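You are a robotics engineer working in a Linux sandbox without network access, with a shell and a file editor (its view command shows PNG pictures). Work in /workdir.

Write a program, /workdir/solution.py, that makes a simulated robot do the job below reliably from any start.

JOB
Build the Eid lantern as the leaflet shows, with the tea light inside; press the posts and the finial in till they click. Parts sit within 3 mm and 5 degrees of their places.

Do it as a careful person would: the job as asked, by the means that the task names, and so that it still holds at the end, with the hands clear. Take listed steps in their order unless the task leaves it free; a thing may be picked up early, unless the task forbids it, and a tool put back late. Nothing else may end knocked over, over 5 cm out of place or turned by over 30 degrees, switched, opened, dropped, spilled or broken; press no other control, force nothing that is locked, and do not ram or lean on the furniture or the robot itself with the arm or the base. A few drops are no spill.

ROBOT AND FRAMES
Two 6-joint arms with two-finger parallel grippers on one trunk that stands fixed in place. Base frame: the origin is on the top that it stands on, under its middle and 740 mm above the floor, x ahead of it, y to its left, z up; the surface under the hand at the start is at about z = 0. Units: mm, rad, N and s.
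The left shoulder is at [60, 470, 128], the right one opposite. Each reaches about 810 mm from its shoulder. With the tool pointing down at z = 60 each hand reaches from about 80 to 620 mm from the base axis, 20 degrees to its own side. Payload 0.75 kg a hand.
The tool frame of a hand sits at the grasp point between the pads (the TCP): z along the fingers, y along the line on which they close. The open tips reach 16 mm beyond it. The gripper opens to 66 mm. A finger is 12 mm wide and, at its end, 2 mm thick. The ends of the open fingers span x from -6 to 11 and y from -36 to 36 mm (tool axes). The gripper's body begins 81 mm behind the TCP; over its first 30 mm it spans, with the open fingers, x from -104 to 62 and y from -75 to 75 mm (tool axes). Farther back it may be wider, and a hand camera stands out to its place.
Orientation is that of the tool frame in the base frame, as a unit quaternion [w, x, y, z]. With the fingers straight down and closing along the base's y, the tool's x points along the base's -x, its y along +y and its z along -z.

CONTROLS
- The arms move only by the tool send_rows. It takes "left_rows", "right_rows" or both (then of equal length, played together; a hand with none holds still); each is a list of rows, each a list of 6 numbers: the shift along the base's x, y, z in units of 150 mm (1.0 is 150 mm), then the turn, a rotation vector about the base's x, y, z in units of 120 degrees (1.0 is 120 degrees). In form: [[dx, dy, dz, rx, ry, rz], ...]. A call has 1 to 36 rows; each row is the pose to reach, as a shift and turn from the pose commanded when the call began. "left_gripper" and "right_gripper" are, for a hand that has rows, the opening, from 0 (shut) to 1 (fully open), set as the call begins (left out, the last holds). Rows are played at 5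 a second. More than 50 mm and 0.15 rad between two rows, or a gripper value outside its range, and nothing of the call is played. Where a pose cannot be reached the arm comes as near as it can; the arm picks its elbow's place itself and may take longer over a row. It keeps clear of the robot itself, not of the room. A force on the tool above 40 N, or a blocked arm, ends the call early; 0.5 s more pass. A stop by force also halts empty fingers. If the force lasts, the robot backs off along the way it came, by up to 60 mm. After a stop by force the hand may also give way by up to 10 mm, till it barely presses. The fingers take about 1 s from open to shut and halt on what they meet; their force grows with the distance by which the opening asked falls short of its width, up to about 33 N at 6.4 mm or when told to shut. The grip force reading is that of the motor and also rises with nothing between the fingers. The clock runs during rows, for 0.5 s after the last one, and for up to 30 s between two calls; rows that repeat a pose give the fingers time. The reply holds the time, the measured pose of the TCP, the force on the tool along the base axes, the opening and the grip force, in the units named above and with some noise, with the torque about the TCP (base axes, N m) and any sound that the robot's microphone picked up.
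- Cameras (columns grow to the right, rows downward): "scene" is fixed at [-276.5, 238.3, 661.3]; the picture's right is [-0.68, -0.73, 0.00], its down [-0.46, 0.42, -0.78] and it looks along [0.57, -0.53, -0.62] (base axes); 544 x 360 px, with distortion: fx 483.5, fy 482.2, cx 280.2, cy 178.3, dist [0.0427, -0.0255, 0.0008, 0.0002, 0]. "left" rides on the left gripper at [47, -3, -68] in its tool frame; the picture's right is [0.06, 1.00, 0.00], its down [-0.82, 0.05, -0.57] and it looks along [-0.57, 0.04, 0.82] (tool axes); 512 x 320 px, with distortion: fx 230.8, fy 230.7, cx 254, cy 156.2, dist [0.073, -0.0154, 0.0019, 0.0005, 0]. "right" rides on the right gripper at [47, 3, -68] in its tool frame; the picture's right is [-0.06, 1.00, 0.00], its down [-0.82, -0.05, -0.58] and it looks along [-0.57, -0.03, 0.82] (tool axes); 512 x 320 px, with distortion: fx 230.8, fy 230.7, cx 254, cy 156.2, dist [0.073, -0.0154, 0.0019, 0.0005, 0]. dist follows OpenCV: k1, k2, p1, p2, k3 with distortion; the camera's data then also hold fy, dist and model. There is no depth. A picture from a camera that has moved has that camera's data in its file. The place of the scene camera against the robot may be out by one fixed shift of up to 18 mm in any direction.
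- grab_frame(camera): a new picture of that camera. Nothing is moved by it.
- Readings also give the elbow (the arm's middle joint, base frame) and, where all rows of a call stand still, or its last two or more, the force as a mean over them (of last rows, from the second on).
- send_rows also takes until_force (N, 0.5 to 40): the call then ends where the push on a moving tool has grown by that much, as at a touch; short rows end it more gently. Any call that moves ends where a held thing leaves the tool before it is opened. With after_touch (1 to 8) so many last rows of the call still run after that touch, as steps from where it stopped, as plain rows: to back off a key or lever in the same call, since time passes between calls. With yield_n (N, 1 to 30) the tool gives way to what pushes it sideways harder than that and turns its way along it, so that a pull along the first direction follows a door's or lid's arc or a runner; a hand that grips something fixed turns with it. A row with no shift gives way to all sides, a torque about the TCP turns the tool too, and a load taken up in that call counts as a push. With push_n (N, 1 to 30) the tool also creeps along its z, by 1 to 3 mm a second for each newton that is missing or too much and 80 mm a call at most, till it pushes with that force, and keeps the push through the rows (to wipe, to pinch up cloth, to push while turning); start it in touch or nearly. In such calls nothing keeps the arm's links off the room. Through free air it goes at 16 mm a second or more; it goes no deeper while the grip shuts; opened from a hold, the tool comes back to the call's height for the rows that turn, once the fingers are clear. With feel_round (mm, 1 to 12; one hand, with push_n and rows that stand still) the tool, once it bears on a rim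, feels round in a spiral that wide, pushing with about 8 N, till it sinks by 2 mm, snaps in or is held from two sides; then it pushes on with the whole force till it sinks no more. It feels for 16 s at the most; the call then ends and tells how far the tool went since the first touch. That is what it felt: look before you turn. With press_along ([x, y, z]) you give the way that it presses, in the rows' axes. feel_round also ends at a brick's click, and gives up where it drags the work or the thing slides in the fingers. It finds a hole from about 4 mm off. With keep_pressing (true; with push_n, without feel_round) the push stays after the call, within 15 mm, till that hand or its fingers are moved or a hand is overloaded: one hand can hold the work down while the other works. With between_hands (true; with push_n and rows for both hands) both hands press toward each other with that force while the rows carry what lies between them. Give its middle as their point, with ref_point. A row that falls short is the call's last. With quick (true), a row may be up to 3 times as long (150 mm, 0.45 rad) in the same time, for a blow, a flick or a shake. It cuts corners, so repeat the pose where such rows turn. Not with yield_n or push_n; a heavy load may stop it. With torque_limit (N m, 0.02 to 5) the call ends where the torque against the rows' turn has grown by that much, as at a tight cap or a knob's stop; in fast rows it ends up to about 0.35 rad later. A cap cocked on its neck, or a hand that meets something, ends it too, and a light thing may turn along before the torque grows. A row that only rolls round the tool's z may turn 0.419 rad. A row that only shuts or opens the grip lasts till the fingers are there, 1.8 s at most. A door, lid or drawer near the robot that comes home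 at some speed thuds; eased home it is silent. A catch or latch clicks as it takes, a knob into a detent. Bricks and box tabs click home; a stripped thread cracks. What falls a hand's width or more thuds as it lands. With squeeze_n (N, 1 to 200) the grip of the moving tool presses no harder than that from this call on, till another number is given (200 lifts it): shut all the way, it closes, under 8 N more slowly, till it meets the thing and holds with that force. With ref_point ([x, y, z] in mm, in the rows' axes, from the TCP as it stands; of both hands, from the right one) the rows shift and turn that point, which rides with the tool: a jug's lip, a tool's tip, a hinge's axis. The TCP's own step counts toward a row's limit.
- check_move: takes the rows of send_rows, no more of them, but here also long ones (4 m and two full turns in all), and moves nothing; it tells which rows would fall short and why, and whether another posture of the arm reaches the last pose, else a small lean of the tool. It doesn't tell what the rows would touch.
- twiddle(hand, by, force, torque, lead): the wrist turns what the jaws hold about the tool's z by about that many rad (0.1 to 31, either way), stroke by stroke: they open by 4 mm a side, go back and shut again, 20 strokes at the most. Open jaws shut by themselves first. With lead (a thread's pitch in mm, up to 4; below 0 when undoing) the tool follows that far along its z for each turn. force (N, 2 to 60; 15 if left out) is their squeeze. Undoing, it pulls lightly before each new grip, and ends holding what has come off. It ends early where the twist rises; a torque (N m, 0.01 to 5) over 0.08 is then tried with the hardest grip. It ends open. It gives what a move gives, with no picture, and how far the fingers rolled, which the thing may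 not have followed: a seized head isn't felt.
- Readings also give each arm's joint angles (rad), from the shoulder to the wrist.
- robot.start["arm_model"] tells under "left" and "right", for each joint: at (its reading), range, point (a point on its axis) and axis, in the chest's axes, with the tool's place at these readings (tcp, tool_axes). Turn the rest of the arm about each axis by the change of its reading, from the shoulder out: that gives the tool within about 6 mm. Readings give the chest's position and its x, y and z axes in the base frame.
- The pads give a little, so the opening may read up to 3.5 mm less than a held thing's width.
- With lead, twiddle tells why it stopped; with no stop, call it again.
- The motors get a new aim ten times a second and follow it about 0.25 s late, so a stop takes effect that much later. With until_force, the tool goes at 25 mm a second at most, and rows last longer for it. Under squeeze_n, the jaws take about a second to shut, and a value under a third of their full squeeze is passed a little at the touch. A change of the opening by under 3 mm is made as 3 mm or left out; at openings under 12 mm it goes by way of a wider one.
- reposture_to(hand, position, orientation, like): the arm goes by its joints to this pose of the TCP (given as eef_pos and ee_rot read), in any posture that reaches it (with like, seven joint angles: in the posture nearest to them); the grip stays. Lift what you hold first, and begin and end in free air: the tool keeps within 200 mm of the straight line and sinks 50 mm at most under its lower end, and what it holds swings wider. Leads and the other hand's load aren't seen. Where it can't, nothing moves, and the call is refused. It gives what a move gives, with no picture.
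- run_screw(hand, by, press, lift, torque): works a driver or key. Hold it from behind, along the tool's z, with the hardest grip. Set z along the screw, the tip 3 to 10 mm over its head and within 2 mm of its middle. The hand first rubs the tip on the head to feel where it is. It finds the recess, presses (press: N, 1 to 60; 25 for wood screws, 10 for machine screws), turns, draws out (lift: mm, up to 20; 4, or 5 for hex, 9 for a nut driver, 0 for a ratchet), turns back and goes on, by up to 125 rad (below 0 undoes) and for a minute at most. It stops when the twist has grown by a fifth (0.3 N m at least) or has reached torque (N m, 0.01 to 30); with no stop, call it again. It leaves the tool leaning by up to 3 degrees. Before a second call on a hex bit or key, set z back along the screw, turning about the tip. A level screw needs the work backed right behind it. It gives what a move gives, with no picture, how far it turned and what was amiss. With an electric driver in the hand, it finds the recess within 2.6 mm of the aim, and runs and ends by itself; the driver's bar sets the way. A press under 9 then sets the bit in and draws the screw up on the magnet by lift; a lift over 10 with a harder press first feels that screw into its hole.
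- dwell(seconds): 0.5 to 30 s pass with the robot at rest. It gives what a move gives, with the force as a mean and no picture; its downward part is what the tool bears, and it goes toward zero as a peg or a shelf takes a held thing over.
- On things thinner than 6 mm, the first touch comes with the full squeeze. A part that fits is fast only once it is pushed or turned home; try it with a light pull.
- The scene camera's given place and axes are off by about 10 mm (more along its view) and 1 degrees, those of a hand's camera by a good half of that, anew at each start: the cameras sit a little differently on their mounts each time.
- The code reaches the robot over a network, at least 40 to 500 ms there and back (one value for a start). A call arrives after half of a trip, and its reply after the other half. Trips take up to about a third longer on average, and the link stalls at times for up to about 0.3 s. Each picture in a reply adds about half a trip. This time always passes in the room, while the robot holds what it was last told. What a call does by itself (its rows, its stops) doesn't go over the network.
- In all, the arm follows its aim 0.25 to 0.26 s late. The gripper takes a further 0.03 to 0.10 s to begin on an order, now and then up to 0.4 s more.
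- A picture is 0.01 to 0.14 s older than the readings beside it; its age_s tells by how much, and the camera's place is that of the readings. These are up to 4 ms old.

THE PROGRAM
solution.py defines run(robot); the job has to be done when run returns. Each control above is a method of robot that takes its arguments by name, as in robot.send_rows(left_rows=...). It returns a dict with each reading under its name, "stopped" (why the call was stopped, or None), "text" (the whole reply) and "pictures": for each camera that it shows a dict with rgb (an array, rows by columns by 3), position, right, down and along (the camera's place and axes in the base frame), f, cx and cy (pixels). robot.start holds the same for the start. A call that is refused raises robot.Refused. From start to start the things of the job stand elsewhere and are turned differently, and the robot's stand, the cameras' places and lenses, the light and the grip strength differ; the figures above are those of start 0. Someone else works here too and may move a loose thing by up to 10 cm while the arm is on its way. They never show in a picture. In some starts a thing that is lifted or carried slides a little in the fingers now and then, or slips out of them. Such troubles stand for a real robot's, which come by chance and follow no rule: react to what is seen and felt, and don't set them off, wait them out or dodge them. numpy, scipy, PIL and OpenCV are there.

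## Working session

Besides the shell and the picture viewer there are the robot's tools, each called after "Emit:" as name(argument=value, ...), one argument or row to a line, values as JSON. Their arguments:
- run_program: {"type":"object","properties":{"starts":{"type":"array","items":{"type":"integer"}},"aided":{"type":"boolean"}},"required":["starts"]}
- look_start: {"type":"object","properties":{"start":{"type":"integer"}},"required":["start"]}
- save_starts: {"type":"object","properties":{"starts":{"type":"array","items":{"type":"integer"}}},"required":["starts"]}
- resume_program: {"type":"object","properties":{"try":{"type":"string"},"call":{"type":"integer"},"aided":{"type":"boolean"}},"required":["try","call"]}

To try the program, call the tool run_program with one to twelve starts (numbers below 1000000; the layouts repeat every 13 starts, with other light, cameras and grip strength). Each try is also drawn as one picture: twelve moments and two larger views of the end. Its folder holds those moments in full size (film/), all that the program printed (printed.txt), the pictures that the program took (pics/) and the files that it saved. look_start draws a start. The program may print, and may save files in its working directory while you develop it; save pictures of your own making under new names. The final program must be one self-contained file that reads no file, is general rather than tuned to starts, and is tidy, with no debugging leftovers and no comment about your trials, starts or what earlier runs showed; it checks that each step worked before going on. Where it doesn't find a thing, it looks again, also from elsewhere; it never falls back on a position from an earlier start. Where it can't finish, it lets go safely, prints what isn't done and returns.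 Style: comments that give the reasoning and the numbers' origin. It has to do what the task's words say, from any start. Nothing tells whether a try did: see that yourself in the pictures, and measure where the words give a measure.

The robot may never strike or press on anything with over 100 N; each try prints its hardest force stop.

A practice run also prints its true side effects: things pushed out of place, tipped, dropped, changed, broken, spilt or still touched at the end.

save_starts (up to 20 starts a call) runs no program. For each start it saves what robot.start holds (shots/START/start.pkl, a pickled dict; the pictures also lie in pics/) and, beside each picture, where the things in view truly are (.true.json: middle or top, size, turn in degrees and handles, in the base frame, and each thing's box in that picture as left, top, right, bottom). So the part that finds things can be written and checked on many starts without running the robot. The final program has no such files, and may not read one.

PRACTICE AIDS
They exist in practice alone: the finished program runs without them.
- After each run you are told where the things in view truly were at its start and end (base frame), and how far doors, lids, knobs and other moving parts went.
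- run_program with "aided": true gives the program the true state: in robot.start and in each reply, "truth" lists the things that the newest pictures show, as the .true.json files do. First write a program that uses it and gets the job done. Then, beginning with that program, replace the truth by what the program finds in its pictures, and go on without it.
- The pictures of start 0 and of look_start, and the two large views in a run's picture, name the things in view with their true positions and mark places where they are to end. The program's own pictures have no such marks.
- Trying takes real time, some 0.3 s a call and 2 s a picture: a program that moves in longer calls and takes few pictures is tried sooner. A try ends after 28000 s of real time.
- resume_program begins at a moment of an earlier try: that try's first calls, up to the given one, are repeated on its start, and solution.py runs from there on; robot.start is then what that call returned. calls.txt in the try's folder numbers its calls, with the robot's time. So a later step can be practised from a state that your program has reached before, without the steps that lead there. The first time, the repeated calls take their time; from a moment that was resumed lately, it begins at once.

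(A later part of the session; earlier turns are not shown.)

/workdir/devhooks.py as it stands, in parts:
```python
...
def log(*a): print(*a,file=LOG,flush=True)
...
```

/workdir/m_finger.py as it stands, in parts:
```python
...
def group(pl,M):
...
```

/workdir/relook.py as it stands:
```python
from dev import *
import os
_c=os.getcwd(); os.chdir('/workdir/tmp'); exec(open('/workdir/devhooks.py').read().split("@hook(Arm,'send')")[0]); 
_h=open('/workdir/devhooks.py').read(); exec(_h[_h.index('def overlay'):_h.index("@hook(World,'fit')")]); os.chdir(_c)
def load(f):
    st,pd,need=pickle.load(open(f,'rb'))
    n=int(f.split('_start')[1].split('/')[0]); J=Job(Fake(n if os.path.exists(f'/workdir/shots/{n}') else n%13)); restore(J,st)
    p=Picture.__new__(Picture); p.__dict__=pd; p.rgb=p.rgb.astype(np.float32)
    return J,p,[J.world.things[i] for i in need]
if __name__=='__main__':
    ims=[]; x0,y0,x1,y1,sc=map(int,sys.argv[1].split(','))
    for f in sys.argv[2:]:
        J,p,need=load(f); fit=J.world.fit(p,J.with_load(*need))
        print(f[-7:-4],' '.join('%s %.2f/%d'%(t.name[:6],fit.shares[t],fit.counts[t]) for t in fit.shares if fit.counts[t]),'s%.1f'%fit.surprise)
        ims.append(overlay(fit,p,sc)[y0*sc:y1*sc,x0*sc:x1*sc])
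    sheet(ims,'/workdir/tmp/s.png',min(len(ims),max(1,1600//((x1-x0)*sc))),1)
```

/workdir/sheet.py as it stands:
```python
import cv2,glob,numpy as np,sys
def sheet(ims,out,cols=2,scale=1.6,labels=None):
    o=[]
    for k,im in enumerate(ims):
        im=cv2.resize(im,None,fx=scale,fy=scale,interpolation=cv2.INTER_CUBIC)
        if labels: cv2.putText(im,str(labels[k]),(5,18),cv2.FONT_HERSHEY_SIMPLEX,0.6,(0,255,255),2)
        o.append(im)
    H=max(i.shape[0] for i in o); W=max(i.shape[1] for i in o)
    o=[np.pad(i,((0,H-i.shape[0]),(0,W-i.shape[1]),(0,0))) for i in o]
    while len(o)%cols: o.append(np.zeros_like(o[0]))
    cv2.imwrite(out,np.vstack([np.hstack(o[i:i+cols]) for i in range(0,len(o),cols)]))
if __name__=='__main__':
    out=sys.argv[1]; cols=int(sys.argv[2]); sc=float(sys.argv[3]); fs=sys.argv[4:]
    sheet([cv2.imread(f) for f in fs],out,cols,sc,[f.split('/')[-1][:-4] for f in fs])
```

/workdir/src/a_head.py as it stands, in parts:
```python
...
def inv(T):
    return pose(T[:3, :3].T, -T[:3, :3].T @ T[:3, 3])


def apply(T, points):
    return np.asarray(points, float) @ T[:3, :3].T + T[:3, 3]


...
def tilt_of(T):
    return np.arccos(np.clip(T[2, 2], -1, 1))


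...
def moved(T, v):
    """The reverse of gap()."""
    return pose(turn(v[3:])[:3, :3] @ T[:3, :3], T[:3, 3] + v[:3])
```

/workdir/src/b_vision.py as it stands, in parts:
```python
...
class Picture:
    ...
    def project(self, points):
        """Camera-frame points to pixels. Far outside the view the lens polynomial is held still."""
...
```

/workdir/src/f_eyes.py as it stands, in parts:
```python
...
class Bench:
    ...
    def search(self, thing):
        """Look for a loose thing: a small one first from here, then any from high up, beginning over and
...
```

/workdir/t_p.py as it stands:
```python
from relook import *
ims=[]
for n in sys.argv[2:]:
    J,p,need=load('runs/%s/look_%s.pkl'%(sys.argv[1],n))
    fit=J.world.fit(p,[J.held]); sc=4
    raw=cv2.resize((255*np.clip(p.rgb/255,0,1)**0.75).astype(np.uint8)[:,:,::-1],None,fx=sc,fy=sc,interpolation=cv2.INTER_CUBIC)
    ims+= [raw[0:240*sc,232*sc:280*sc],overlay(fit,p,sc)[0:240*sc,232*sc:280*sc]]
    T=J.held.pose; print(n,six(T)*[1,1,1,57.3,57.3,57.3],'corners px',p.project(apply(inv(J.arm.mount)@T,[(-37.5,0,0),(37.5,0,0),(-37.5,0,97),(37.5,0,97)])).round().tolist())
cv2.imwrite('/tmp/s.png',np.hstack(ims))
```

```bash
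cd /workdir && cat devhooks.py; cat slides.py; awk '/== checkpoint 09/{f=1} f' runs/039_start28/log.txt | cut -c1-200 | head -90
```

```text
# ======== development only
import pickle, os, time, traceback, copy
np.set_printoptions(precision=2, suppress=True, linewidth=200)
class Rec:
    def __init__(s, robot): s.r=robot; s.start=robot.start; s.Refused=robot.Refused; s.n=0; s.last=None; s.truth=robot.start.get('truth'); s.t=0; s.npic=0
    def watch(s):
        seen=s.__dict__.setdefault('seen',{})
        for t in s.truth:
            if any(k in t['name'] for k in ('base','rack','roof','tea','finial','board')):
                c=np.array(t['centre']); old=seen.get(t['name']); J=DEV['job']
                held=J is not None and J.held is not None and J.held.name.split()[0] in t['name']
                if old is not None and not held and not old[1] and np.linalg.norm(c-old[0])>8: log('!! MOVED',t['name'],old[0],'->',c,'yaw',t['yaw'],'tilt',t['tilt'])
                seen[t['name']]=(c,held)
    def __getattr__(s,name):
        if name.startswith('__'): raise AttributeError(name)
        def call(**kw):
            s.n+=1; r=getattr(s.r,name)(**kw)
            if r.get('truth'):
                s.truth=r['truth']; s.watch()
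            if name=='grab_frame': s.npic+=1
            s.t=r.get('t',s.t); s.last=r
            return r
        return call
LOG=open('log.txt','w'); DEV={'verbose':True,'draw':True,'job':None,'point':None}
def log(*a): print(*a,file=LOG,flush=True)
def hook(cls,name):
    def deco(f):
        old=getattr(cls,name)
        setattr(cls,name,lambda s,*a,**k:f(old,s,*a,**k))
    return deco
def rel(J):
    """held thing against the base, else the tool in the world"""
    if J is None: return ''
    if J.held is not None and J.base.pose is not None:
        T=inv(J.base.pose)@J.world.where(J.held); v=six(turn(Z*-(yaw_of(T)-wrap(yaw_of(T),np.pi/2)))@T)
        return 'held %s %s'%(T[:3,3],v[3:]/DEG)
    return 'tool %s'%J.arm.tool()[:3,3].round(1)
@hook(Arm,'send')
def _(old,s,aims,opening=None,**k):
    import sys
    try: ok=old(s,aims,opening,**k)
    except Lost:
        log('%3d %6.1f !! LOST'%(s.robot.n,s.robot.t),DEV['job'].held and DEV['job'].held.name,rel(DEV['job']),'o%.1f'%s.opening,s.stopped,s.robot.last['text'].partition('heard')[2][:40]); raise
    r=s.robot.last
    extra=[l for l in r['text'].split('\n') if not l.startswith(('t:','left_','right_','chest','right joints'))]
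    f=sys._getframe(2); who=f.f_code.co_name
    if who=='follow': who=f.f_back.f_code.co_name
    if s.side=='right': log('%3d %6.1f %-8s'%(s.robot.n,s.robot.t,who),rel(DEV['job']),'F',s.force.round(1),'o%.1f'%s.opening,s.stopped or '',' '.join(extra)[:200])
    return ok
def overlay(fit,pic,scale=2):
    im=(255*np.clip(pic.rgb/255,0,1)**0.75).astype(np.uint8)[:,:,::-1]
    im=cv2.resize(im,None,fx=scale,fy=scale,interpolation=cv2.INTER_CUBIC)
    for i,m in fit.marks.items():
        if not len(m.points): continue
        T=fit.items[i][2]; g,w=m.choose(T,1.5); uv=pic.project(apply(T,m.points))
        for p,ww in zip(uv,w):
            cv2.circle(im,tuple(int(v) for v in ((p+0.5)*scale-0.5)*16),12,(0,255,0) if ww>0.15 else (0,0,255),-1,cv2.LINE_AA,4)
    return im
def state(J):
    W=J.world; idx=lambda o: None if o is None else 'arm' if o is J.arm else W.things.index(o)
    return copy.deepcopy(dict(arm={k:v for k,v in J.arm.__dict__.items() if k!='robot'},cov=W.cov,last_q=W.last_q,leaflet=J.leaflet,held=idx(J.held),
        things=[(t.name,t.pose,idx(t.on)) for t in W.things],extra={k:v for k,v in J.__dict__.items() if k in ('purple_way',)},seats=[(idx(t),idx(s.on),s.pose,s.turns,s.rim) for t,s in J.seats.items()],homes=[(idx(t),idx(s.on),s.pose,s.turns,s.rim) for t,s in J.homes.items()]))
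def restore(J,st):
    st=copy.deepcopy(st); W=J.world; J.arm.__dict__.update(st['arm']); W.cov,W.last_q,J.leaflet=np.pad(st['cov'],(0,len(W.cov)-len(st['cov']))),st['last_q'],st['leaflet']
    ref=lambda i: None if i is None else J.arm if i=='arm' else W.things[i]
    for t,(name,T,on) in zip(W.things,st['things']):
        t.name,t.pose,t.on=name,T,ref(on)
        if 'panel' in name: t.shape=PANELS[name.split()[0]]
    J.held=ref(st['held']); J.__dict__.update(st['extra']); J.seats={ref(t):Seat(ref(o),*r) for t,o,*r in st.get('seats',[])}; J.homes={ref(t):Seat(ref(o),*r) for t,o,*r in st.get('homes',[])}
def checkpoint(J,tag):
    n=J.robot.n; pickle.dump(state(J),open('cp_%s.pkl'%tag,'wb')); log('== checkpoint',tag,'call',n,'t',J.robot.t)
@hook(World,'fit')
def _(old,s,pic,wanted,*a,**k):
    fit=old(s,pic,wanted,*a,**k); DEV['fit']=fit
    return fit
@hook(Bench,'study')
def _(old,s,pic,*needed):
    n=s.robot.n; before=rel(s); held=None if s.held is None else s.held.pose.copy()
    fresh=s.robot.last is not None and 'pictures' in s.robot.last and not hasattr(pic,'n'); pic.n=n
    if DEV['draw'] and fresh and s.finial.pose is not None:
        p=copy.copy(pic); p._maps={}; p.rgb=pic.rgb.astype(np.float16)
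        pickle.dump((state(s),p.__dict__,[s.world.things.index(t) for t in needed]),open('look_%03d.pkl'%n,'wb'))
    missing=old(s,pic,*needed); fit=DEV['fit']
    if s.finial.pose is not None:
        log('%3d   look'%n,' '.join('%s %.2f/%d'%(t.name[:6],fit.shares[t],fit.counts[t]) for t in fit.shares if fit.counts[t]),'s%.1f'%fit.surprise,
            'MISSING %s'%[t.name for t in missing] if missing else '','' if held is None else 'grip %s'%(gap(held,s.held.pose)*[1,1,1,57.3,57.3,57.3]),'->',rel(s))
        if DEV['draw']: cv2.imwrite('fit_%03d.jpg'%n,overlay(fit,pic))
    return missing
@hook(Handling,'follow_slide')
def _(old,s,pic):
    a=s.held.pose; old(s,pic)
    if s.held.pose is not a: log('%3d   !! SLIDE'%s.robot.n,s.held.name,gap(a,s.held.pose)*[1,1,1,57.3,57.3,57.3])
@hook(Bench,'search')
def _(old,s,thing,*a,**k):
    log('%3d   !! SEARCH'%s.robot.n,thing.name); r=old(s,thing,*a,**k); log('   found',thing.name,six(s.world.where(thing))*[1,1,1,57.3,57.3,57.3]); return r
@hook(Handling,'sits')
def _(old,s,part,*a,**k):
    ok=old(s,part,*a,**k); log('  seated' if ok else '  !! NOT seated',part.name,six(inv(s.seats[part].pose)@part.pose)*[1,1,1,57.3,57.3,57.3]); return ok
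@hook(Trouble,'__init__')
def _(old,s,*a):
    old(s,*a); log('   !! %s'%type(s).__name__,*a)
@hook(Lost,'__init__')
def _(old,s,*a):
    old(s,*a)
    if 'fingers' not in a[0]: log('   !! Lost',*a)
@hook(Handling,'shove')
def _(old,s,part):
    log('   !! SHOVE',part.name,part.pose[:3,3]); old(s,part); log('   shoved to',part.pose[:3,3])
def begin(robot,resume=None):
    J=Job(Rec(robot)); DEV['job']=J
    if resume:
        st=pickle.load(open(resume,'rb')); restore(J,st[0] if isinstance(st,tuple) else st)
    return J
import sys,re,numpy as np
for f in sys.argv[1:]:
    print('==',f); first=True
    for l in open(f+'/log.txt'):
        if ' tool ' in l and 'look' not in l: first=True
        m=re.search(r'grip \[([^\]]*)\]',l)
        if m and 'MISSING' not in l:
            v=np.array(m.group(1).split(),float)
            if np.abs(v[:3]).max()>(2 if first else 1) or np.abs(v[3:]).max()>(3 if first else 1.5): print(l[:4],'first' if first else '     ',re.findall(r'(\w+) +[\d.]+/\d+',l)[-1:],v)
            first=False
== checkpoint 09 call 279 t 380.3
280  383.9 travel   tool [440.7   7.5 156.8] F [-4.9 -4.3 -1.1] o19.8  
281   look rack 0.99/240 green  1.00/46 s2.4   -> tool [440.8   7.4 155.6]
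282  385.4 straight tool [441.5   7.3 115. ] F [0.1 0.8 0.2] o19.8  
283   look rack 0.77/297 green  0.92/60 s3.7   -> tool [440.8   7.5 115.2]
284  386.6 straight tool [441.1   7.6 105.1] F [4.4 4.8 0.6] o19.8  
285  387.6 inch     tool [441.1   6.5  98.8] F [5.6 5.2 0.1] o19.8  
286  389.2 grip     tool [440.5   5.8  98.9] F [2.2 2.4 0.3] o0.9  
287  391.0 straight held [ 56.26 266.84  26.59] [-0.15 -0.26 32.23] F [-4.5 -4.3 -1.4] o0.9  
288  394.0 travel   held [ 42.72   0.12 139.2 ] [0.12 0.06 0.13] F [2.1 0.7 1.3] o0.9  
289   !! SLIDE green panel [ 4.97  0.34 -5.7  -0.18  3.96  0.11]
289   look base 1.00/11 post 0.95/39 post 0.82/33 purple 0.81/27 green  0.95/21 green  0.76/68 s1.3  grip [ 0.44  0.12 -0.42 -0.08  0.09  0.02] -> held [ 42.12  -7.74 142.68] [-0.19 -4.03  0.22]
290  396.1 straight held [ 42.48  -0.88 127.31] [ 0.16 -0.47 -0.04] F [ 2.1  0.6 -0.7] o0.9  
291   look base 1.00/9 post 0.83/78 post 0.71/48 purple 1.00/22 green  0.96/24 green  0.78/68 s1.8  grip [ 0.17  0.13 -0.12 -0.08 -0.06 -0.02] -> held [ 42.46  -0.89 127.49] [ 0.12 -0.37  0.02]
292  397.8 inch     held [ 42.88  -0.26 125.29] [ 0.25 -0.32 -0.16] F [1.5 1.1 0.5] o0.9  
293  398.8 inch     held [ 42.88   0.89 123.79] [ 0.45 -0.19 -0.29] F [ 1.4 -0.3  1.4] o0.9  
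294  399.8 inch     held [ 40.55   1.27 121.03] [0.28 0.   0.1 ] F [2.  1.7 1.2] o0.9  
295  400.7 inch     held [ 40.93   0.81 120.05] [0.39 0.08 0.24] F [1.3 0.3 0.8] o0.9  
296  401.7 inch     held [ 41.73  -0.52 118.93] [0.38 0.07 0.25] F [1.6 0.7 0.8] o0.9  
297  402.7 inch     held [ 43.4    0.77 118.58] [ 0.68  0.54 -0.01] F [ 0.9 -1.5  4.5] o0.9  
298  403.7 inch     held [ 43.94   2.04 118.46] [ 0.78  0.82 -0.45] F [ 0.1 -1.5  6.5] o0.9  
299   look base 0.80/10 post 0.84/91 post 0.66/50 purple 1.00/23 green  0.96/26 green  0.84/68 s2.0  grip [-0.22  0.79 -0.05 -0.43  0.03  0.05] -> held [ 43.25   0.83 118.53] [0.41 0.83 0.05]
300  405.8 relax    held [ 43.04   0.13 118.41] [0.5  0.72 0.08] F [-0.6 -1.8  0. ] o0.9  
301  406.9 straight held [ 43.28   0.2  134.96] [0.79 0.87 0.18] F [-0.2  0.5 -2. ] o0.9  
302  408.2 travel   held [ 42.45  -0.83 141.22] [ 0.13 -0.27  0.02] F [-1.5 -0.8 -0.5] o0.9  
303   !! SLIDE green panel [ 1.02 -1.08 -0.97  0.63  0.11 -0.12]
303   look base 1.00/1 post 0.95/66 post 0.71/42 purple 1.00/22 green  0.95/19 green  0.80/69 s1.2  grip [ 0.49  0.07 -0.52 -0.03  0.08 -0.01] -> held [ 43.38  -1.19 141.89] [ 0.79 -0.39 -0.66]
304  410.3 straight held [ 42.49  -0.02 126.61] [ 0.22 -0.15 -0.03] F [-0.8 -0.4  0.9] o0.9  
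305   look base 1.00/7 post 0.87/82 post 0.77/47 purple 1.00/22 green  0.96/24 green  0.79/68 s1.8  grip [ 0.27  0.21 -0.29 -0.12  0.07  0.02] -> held [ 42.29   0.03 126.82] [ 0.11 -0.14 -0.06]
306  411.8 inch     held [ 41.93  -0.52 124.99] [ 0.15 -0.13 -0.14] F [-0.7  0.2  1.6] o0.9  
307  412.8 inch     held [ 43.6   -0.38 122.25] [ 0.28 -0.03 -0.51] F [-0.1 -0.6  0.8] o0.9  
308  413.7 inch     held [ 42.74   0.5  120.16] [ 0.29 -0.03 -0.5 ] F [-0.4  0.3  0.9] o0.9  
309  414.7 inch     held [ 42.44   0.24 119.61] [ 0.22 -0.11 -0.48] F [ 0.5 -0.7  2.9] o0.9  
310  415.7 inch     held [ 42.78   2.47 119.56] [ 0.23  0.41 -0.82] F [ 0.8 -1.4  6.3] o0.9  
311  416.7 inch     held [ 43.31   1.18 118.76] [ 0.21  0.78 -0.4 ] F [ 0.7 -0.9  8.2] o0.9  
312   look base 1.00/8 post 0.93/88 post 0.80/49 purple 1.00/24 green  0.96/26 green  0.79/68 s1.2  grip [-0.32  0.67  0.14 -0.36 -0.16  0.18] -> held [ 42.71   1.4  119.  ] [-0.11  0.94 -0.59]
313  418.8 relax    held [ 42.35   1.28 118.7 ] [-0.18  0.95 -0.57] F [ 0.9  0.2 -0.2] o0.9  
314  419.9 straight held [ 42.96   1.34 134.41] [-0.19  0.86 -0.37] F [ 1.   0.2 -1.4] o0.9  
315  420.9 travel   held [ 41.85  -0.51 141.61] [-0.08  0.12 -0.  ] F [ 0.4  0.1 -1.1] o0.9  
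316   !! SLIDE green panel [-1.91 -0.54 -0.02  0.31 -1.18  0.  ]
316   look base 1.00/1 post 0.91/67 post 0.81/42 purple 1.00/22 green  0.94/18 green  0.72/69 s0.8  grip [ 1.05  0.27 -1.01 -0.14  0.21  0.01] -> held [ 42.35  -0.09 142.87] [ 0.12  1.05 -0.02]
317  422.9 straight held [ 42.43  -0.69 126.7 ] [ 0.07 -0.01 -0.08] F [0.8 0.1 0.9] o0.9  
318   !! SLIDE green panel [ 0.67 -0.37  1.21  0.19  0.86 -0.09]
318   look base 1.00/10 post 0.92/85 post 0.67/49 purple 1.00/22 green  0.96/24 green  0.74/68 s1.2  grip [-0.67  0.04  0.69 -0.06 -0.12 -0.05] -> held [ 42.72   0.36 124.79] [ 0.32 -0.81 -0.12]
319  424.6 inch     held [ 42.66  -0.05 122.22] [ 0.3  -0.9  -0.04] F [ 0.7 -0.1  1. ] o0.9  
320  425.6 inch     held [ 42.79  -0.19 120.19] [ 0.36 -0.99 -0.13] F [0.2 0.  2. ] o0.9  
321  426.6 inch     held [ 42.98   0.08 120.04] [ 0.45 -0.88 -0.07] F [ 0.6 -0.3  4. ] o0.9  
322  427.6 inch     held [ 43.81   2.03 119.39] [ 0.65 -0.37 -0.37] F [ 0.5 -1.5  6.6] o0.9  
323  428.6 inch     held [ 43.61   1.08 119.22] [ 0.76 -0.22  0.1 ] F [ 0.  -0.8  9. ] o0.9  
324   look base 1.00/11 post 0.90/91 post 0.69/51 purple 1.00/24 green  0.96/26 green  0.79/68 s0.7  grip [-0.23  0.23 -0.16 -0.11 -0.05  0.03] -> held [ 43.25   0.58 119.3 ] [ 0.65 -0.1  -0.05]
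325  430.5 relax    held [ 43.2    0.04 119.44] [ 0.67 -0.15  0.04] F [-0.4  0.1  1.3] o0.9  
326  431.6 straight held [ 43.16  -0.32 134.54] [ 0.66 -0.24  0.24] F [-0.2 -1.1 -2.1] o0.9  
327  432.7 travel   held [ 42.18   0.95 141.23] [ 0.25  0.18 -0.18] F [ 0.4  1.  -2.3] o0.9  
328   look base 1.00/2 post 0.90/62 post 0.81/42 purple 1.00/22 green  0.94/18 green  0.76/68 s1.0  grip [ 0.7   0.03 -0.48 -0.02  0.01 -0.01] -> held [ 42.15   0.21 141.41] [ 0.16  0.13 -0.14]
329  434.7 straight held [ 42.89  -0.44 127.25] [ 0.21 -0.12 -0.05] F [0.2 0.7 0.4] o0.9  
330   look base 1.00/8 post 0.95/83 post 0.81/47 purple 1.00/22 green  0.96/24 green  0.76/70 s2.0  grip [-0.18 -0.02 -0.14  0.01 -0.11 -0.  ] -> held [ 42.58  -0.14 127.45] [ 0.17  0.05 -0.1 ]
331  436.5 inch     held [ 42.97   0.35 124.55] [ 0.25  0.06 -0.3 ] F [0.9 0.2 1.8] o0.9  
332  437.4 inch     held [ 41.76   0.07 121.42] [ 0.12 -0.01 -0.51] F [0.6 0.1 0.7] o0.9  
333  438.4 inch     held [ 41.73   0.45 120.36] [ 0.17  0.06 -0.59] F [-0.1  0.   1.8] o0.9  
334  439.4 inch     held [ 41.86   0.39 119.61] [ 0.21  0.16 -0.69] F [-0.1 -0.3  2.8] o0.9  
335  440.4 inch     held [ 42.26   2.16 119.37] [ 0.36  0.51 -0.65] F [ 1.4 -1.4  6.8] o0.9  
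336  441.4 inch     held [ 43.1    1.61 118.96] [ 0.42  0.82 -0.25] F [ 0.9 -0.9  7.6] o0.9  
337   look base 1.00/9 post 0.91/91 post 0.73/49 purple 1.00/24 green  0.96/26 green  0.78/68 s0.7  grip [-0.81  0.1   0.27 -0.04 -0.23 -0.01] -> held [ 43.08   1.83 119.11] [ 0.39  1.09 -0.35]
338  443.8 relax    held [ 42.32   1.35 118.97] [ 0.22  1.02 -0.28] F [ 0.  -0.1  2.1] o0.9  
339  445.0 straight held [ 41.42   0.8  135.39] [ 0.23  0.96 -0.01] F [ 0.5  0.6 -2.1] o0.9  
340  446.1 travel   held [ 42.28  -0.95 140.3 ] [ 0.03  0.05 -0.22] F [-2.  -0.8 -1.7] o0.9  
341   !! SLIDE green panel [-1.04 -0.23  0.4   0.11 -0.57  0.03]
341   look base 1.00/4 post 0.98/66 post 0.79/43 purple 1.00/22 green  0.95/19 green  0.74/68 s1.0  grip [ 0.6   0.4  -0.62 -0.24  0.09 -0.04] -> held [ 42.12   0.01 140.55] [-0.11  0.45 -0.29]
342  448.2 straight held [ 42.85  -1.29 126.4 ] [ 0.07 -0.15  0.09] F [0.7 0.5 1.2] o0.9  
343   !! SLIDE green panel [ 1.   -0.87 -0.05  0.52  0.61 -0.03]
343   look base 1.00/11 post 0.93/87 post 0.80/49 purple 0.96/23 green  0.96/24 green  0.74/70 s0.6  grip [ 0.31  0.07 -0.33 -0.03  0.08 -0.01] -> held [ 43.69  -2.68 125.96] [ 0.56 -0.82 -0.23]
344  450.1 inch     held [ 42.45  -0.4  123.38] [ 0.66 -0.77  0.02] F [ 0.  -0.3  1.2] o0.9  
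345  451.1 inch     held [ 42.49  -0.73 120.72] [ 0.63 -0.93 -0.13] F [-0.1 -0.5  2.1] o0.9  
346  452.1 inch     held [ 42.45   0.18 120.03] [ 0.63 -0.92 -0.12] F [ 0.7 -0.5  2.9] o0.9  
347  453.1 inch     held [ 43.09   2.03 120.15] [ 0.74 -0.47 -0.49] F [ 0.7 -0.3  5.8] o0.9  
348  454.1 inch     held [ 43.17   0.63 119.31] [ 0.93 -0.22  0.04] F [ 1.5 -0.6  8.3] o0.9  
349   look base 1.00/11 post 0.80/85 post 0.75/51 purple 1.00/24 green  0.96/26 green  0.79/68 s1.0  grip [-0.57  0.47  0.28 -0.24 -0.24  0.11] -> held [ 42.48   1.07 119.39] [ 0.7   0.05 -0.16]
350  456.3 relax    held [ 42.45   1.09 119.45] [ 0.65  0.16 -0.16] F [ 0.3 -0.1  1.6] o0.9  
351  457.5 straight held [ 42.77   1.08 134.7 ] [ 0.66 -0.08  0.03] F [ 0.6 -0.3 -2.1] o0.9  
352  458.5 travel   held [ 42.27   0.72 141.84] [0.35 0.07 0.17] F [ 0.2  1.3 -2. ] o0.9  
353   look base 1.00/3 post 0.91/65 post 0.69/42 purple 1.00/22 green  0.95/20 green  0.76/68 s0.7  grip [ 0.63  0.11 -0.71 -0.07  0.04 -0.01] -> held [ 42.36  -0.11 142.29] [ 0.34 -0.03  0.32]
354  460.4 straight held [ 42.68  -1.39 126.07] [ 0.17 -0.18 -0.11] F [-0.1 -0.2  1. ] o0.9  
355   !! SLIDE green panel [-0.94 -0.51  0.85  0.27 -0.25 -0.05]
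355   look base 1.00/9 post 0.90/84 post 0.83/48 purple 1.00/22 green  0.96/24 green  0.71/68 s1.6  grip [-0.52  0.05  0.51 -0.04 -0.1  -0.03] -> held [ 43.28   0.71 125.97] [ 0.43  0.16 -0.19]
356  462.2 inch     held [ 43.16   0.14 123.71] [ 0.35  0.08 -0.13] F [0.2 0.3 1.6] o0.9  
357  463.1 inch     held [ 43.01  -0.02 120.62] [ 0.5   0.09 -0.15] F [0.9 0.2 0.7] o0.9  
358  464.1 inch     held [ 42.75  -0.05 120.39] [ 0.35  0.07 -0.11] F [ 0.5 -0.9  0.9] o0.9  
359  465.1 inch     held [ 42.76   0.38 119.45] [0.37 0.22 0.05] F [-0.2 -1.   1.1] o0.9  
360  466.1 inch     held [ 43.82   1.29 118.99] [ 0.56  0.5  -0.08] F [ 0.5 -1.2  4.8] o0.9  
361  467.1 inch     held [ 44.61   1.51 118.67] [ 0.59  0.92 -0.1 ] F [-0.5 -1.8  6. ] o0.9  
```

```bash
cd /workdir && python3 t_p.py 039_start28 289 291 299 && python3 sheet.py /tmp/s2.png 2 1 runs/039_start28/fit_283.jpg runs/039_start28/fit_289.jpg runs/039_start28/fit_291.jpg runs/039_start28/fit_299.jpg
```

```text
289 [ 20.12   0.34  89.07 172.98   0.11 -49.11] corners px [[255.0, 85.0], [249.0, -20.0], [259.0, 206.0], [252.0, 161.0]]
291 [ 20.55   0.46  88.64 172.86   0.1  -49.23] corners px [[255.0, 85.0], [249.0, -21.0], [259.0, 206.0], [252.0, 161.0]]
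299 [ 20.72   0.59  88.52 172.82   0.05 -49.12] corners px [[255.0, 85.0], [249.0, -21.0], [259.0, 206.0], [252.0, 161.0]]
```

View /tmp/s2.png

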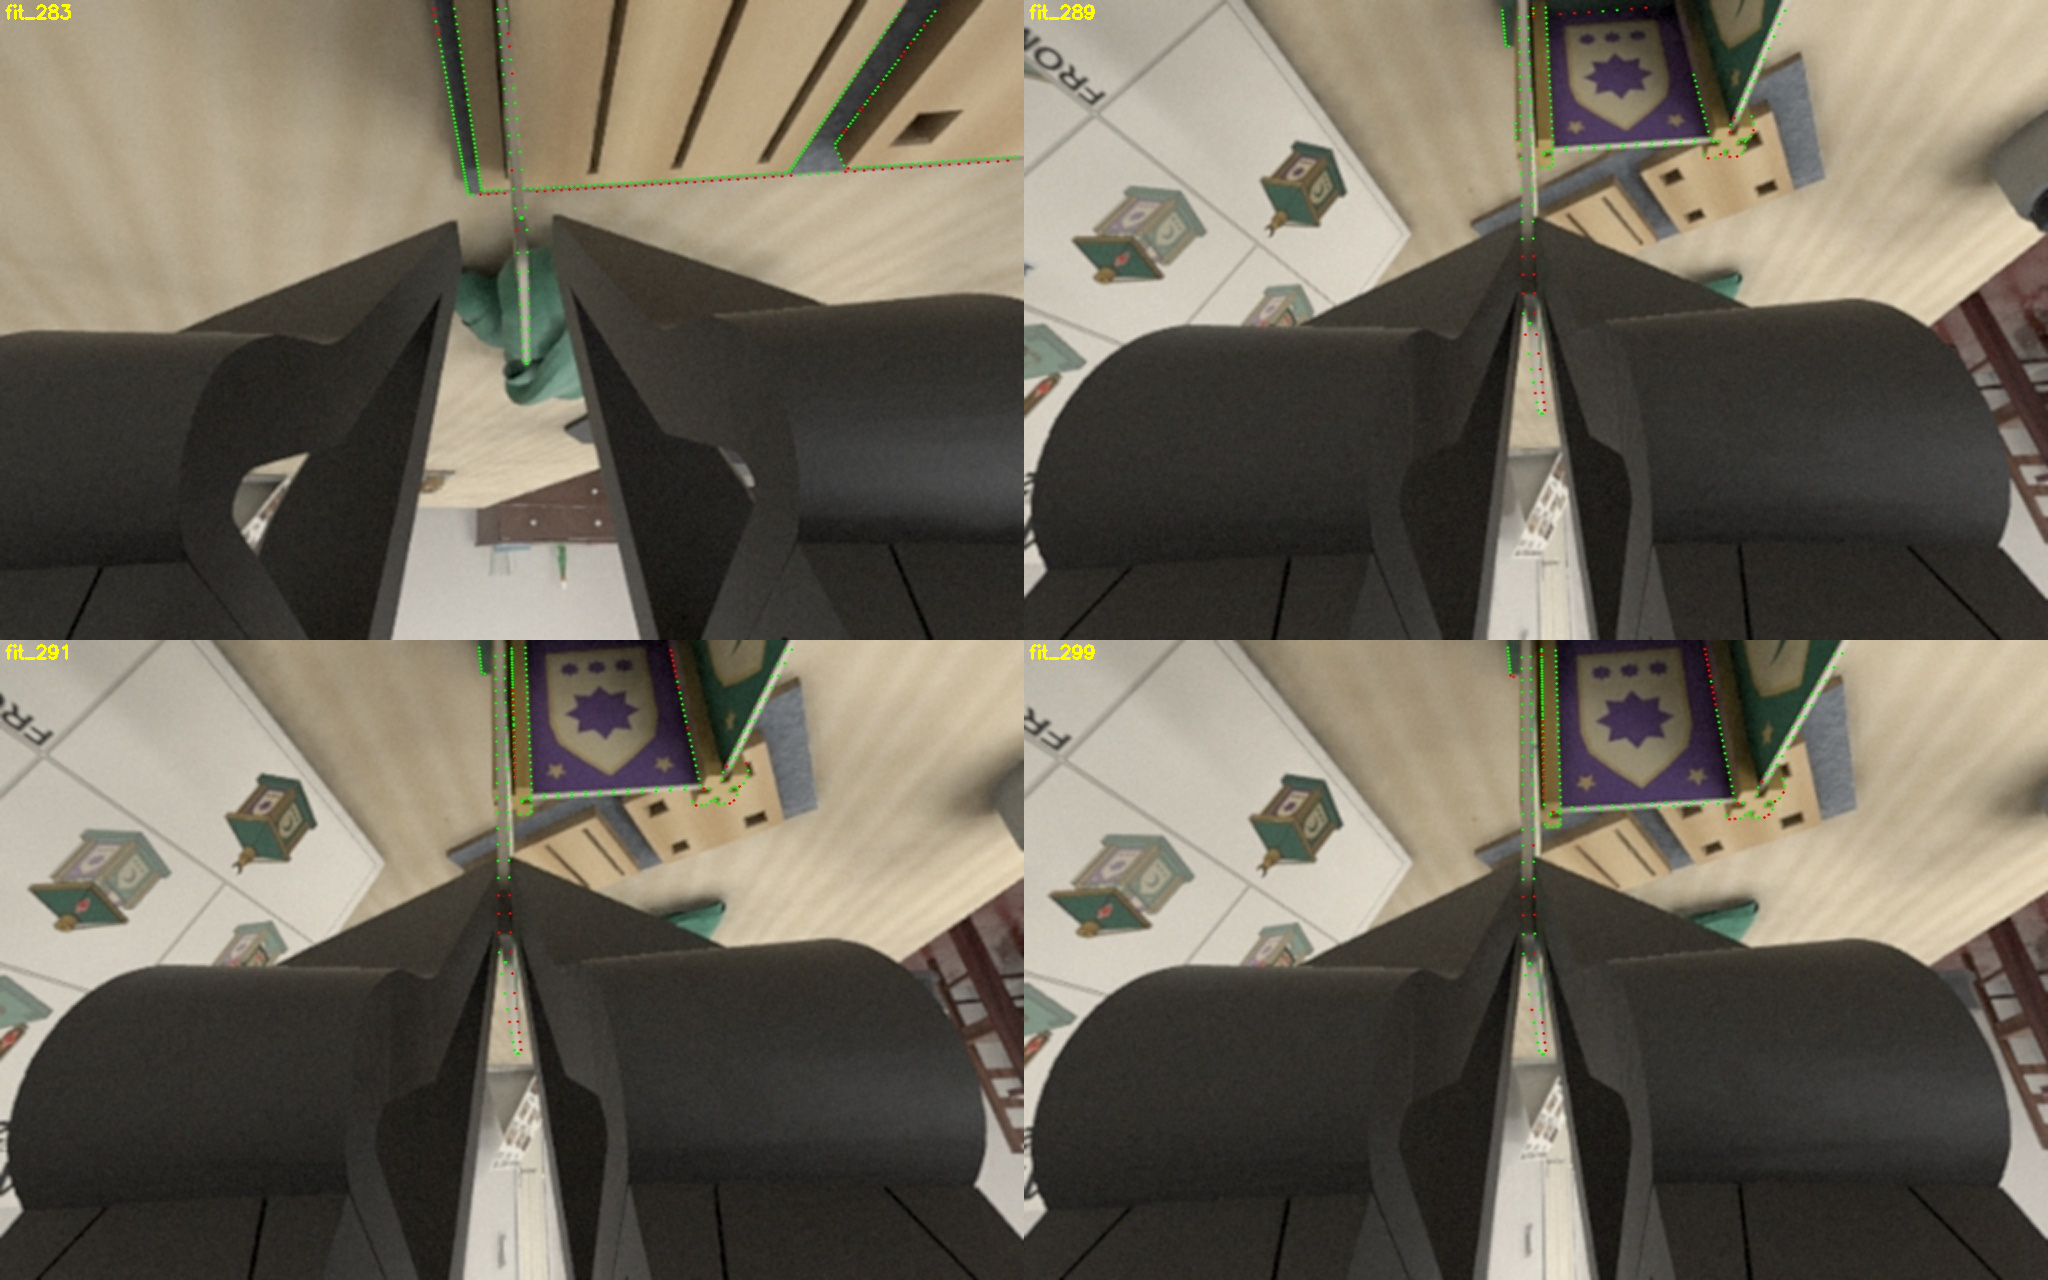

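View /tmp/s.png

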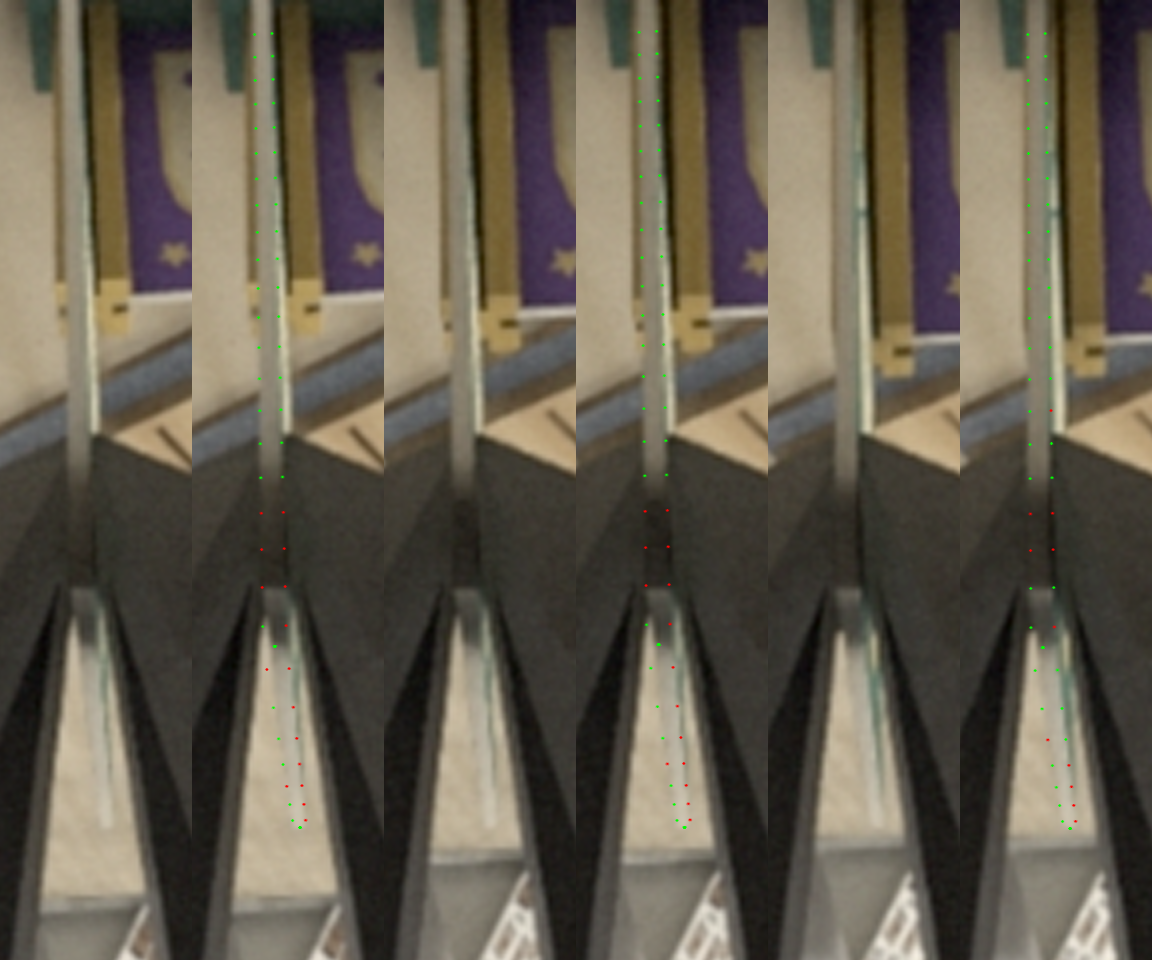

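```bash
cd /workdir && cat dev.py | head -40; ls runs | awk -F_ '{print $1}' | sort | uniq -c | tail -12 | tr '\n' ' '; cat > t_lean.py <<'EOF'
from relook import *
import glob,re
rows=[]
for d in sorted(glob.glob('runs/03[0-9]_start*')):
    L=open(d+'/log.txt').read().split('\n')
    first=True
    for i,l in enumerate(L):
        if ' grip ' in l[:20] and ' tool ' in l: first=True
        if 'look' in l[:12] and 'held' in l and first:
            first=False
            n=int(l[:3]); f='%s/look_%03d.pkl'%(d,n)
            if not os.path.exists(f): continue
            try: J,p,need=load(f)
            except Exception as e: continue
            if J.held is None or 'panel' not in J.held.name: continue
            T=J.held.pose; sl=None
            if 'SLIDE' in L[i-1]:
                sl=np.array(re.search(r'\[(.*)\]',L[i-1]).group(1).split(),float)
                T=moved(T,-sl/[1,1,1,57.3,57.3,57.3])
            lean=np.degrees(np.pi-tilt_of(T))
            px=p.project(apply(inv(J.arm.mount)@T,[(-37.5,0,0),(37.5,0,0),(-37.5,0,97),(37.5,0,97)]))[:,1]
            near=1 if apply(T,(37.5,0,0))[0]>apply(T,(-37.5,0,0))[0] else 0
            att=0
            for j in range(i+1,len(L)):
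                if 'checkpoint' in L[j]: break
                if 'look' in L[j] and ('inch' in L[j-1] or 'inch' in L[j-2] and '!!' in L[j-1]): att+=1
            rows.append((round(lean),d[5:],n,px[near].round(),px[2+near].round(),px[3-near].round(),att,sl,T))
pickle.dump(rows,open('/tmp/panel_rows.pkl','wb'))
for r in sorted(rows,key=lambda r:r[0]):
    if r[0]>6 or r[7] is not None or r[6]>2: print(*r[:8])
print(len(rows), np.bincount([r[6] for r in rows]))
EOF
python3 t_lean.py
```

```text
import glob, pickle, sys, json
for f in sorted(glob.glob('/workdir/src/*.py')):
    exec(compile(open(f).read(), f, 'exec'))
np.set_printoptions(precision=2, suppress=True, linewidth=200)
from sheet import sheet
def qmat(q): return Rotation.from_quat([q[1],q[2],q[3],q[0]]).as_matrix()
def draw(fit, pic, scale=3, crop=None, gamma=0.75):
    im=(255*np.clip(pic.rgb/255,0,1)**gamma).astype(np.uint8)[:,:,::-1]
    im=cv2.resize(im,None,fx=scale,fy=scale,interpolation=cv2.INTER_CUBIC)
    for i,m in fit.marks.items():
        if m.picture is not pic or not len(m.points): continue
        T=fit.items[i][2]
        g,w=m.choose(T,1.5); uv=pic.project(apply(T,m.points))
        for p,ww in zip(uv,w):
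            c=tuple(int(v) for v in ((p+0.5)*scale-0.5)*16)
            cv2.circle(im,c,16,(0,255,0) if ww>0.15 else (0,0,255),-1,cv2.LINE_AA,4)
    if crop is not None:
        x0,y0,x1,y1=[int(c*scale) for c in crop]; im=im[y0:y1,x0:x1]
    return im
def resid(fit):
    out=[]
    for i,m in fit.marks.items():
        T=fit.items[i][2]; g,w=m.choose(T,1.5); r=g; k=w>0.15
        out.append(r[k])
    r=np.concatenate(out); return float(np.sqrt(np.mean(r**2))) if len(r) else 0
class Fake:
    def __init__(s,n): s.start=pickle.load(open(f'/workdir/shots/{n}/start.pkl','rb'))
def survey_data(n):
    f=sorted(glob.glob(f'/workdir/runs/01[23]_start{n}/out.pkl'))[-1]
    return pickle.load(open(f,'rb'))
def setup(n,D=None):
    D=survey_data(n) if D is None else D
    R=Arm(Fake(n),'right')
    R.gains=table_gains([d['data']['rgb'] for d in D[:5]])
    P=[]
    for d in D:
        class G:
            def grab_frame(s,camera): return {'pictures':{'right':d['data']}}
        R.robot=G(); R.read=d['read']; R.q=d['q']; R.opening=d['opening']
        P.append(R.look())
      1 028       6 029       8 030       1 031       3 032       6 033       1 034       1 035       1 036       1 037       1 038       6 039 Traceback (most recent call last):
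  File "/workdir/t_lean.py", line 5, in <module>
    L=open(d+'/log.txt').read().split('\n')
      ~~~~^^^^^^^^^^^^^^
FileNotFoundError: [Errno 2] No such file or directory: 'runs/031_start13/log.txt'
```

```bash
cd /workdir && sed -i "s#for d in sorted(glob.glob('runs/03\[0-9\]_start\*')):#for d in sorted(x[:-8] for x in glob.glob('runs/0[234][0-9]_start*/log.txt') if x[5:8]>='029'):#" t_lean.py && python3 t_lean.py
```

```text
8 039_start27 226 30.0 125.0 243.0 1 None
8 039_start32 299 22.0 123.0 247.0 1 None
12 039_start27 301 26.0 137.0 238.0 1 None
12 039_start28 219 22.0 125.0 231.0 1 None
12 039_start29 292 19.0 133.0 241.0 1 None
28 039_start28 289 -10.0 148.0 207.0 8 [ 4.97  0.34 -5.7  -0.18  3.96  0.11]
30 039_start28 413 -21.0 148.0 201.0 1 [14.4   0.54 11.42 -0.26  3.35  0.14]
49 [ 0 47  1  0  0  0  0  0  1]
```

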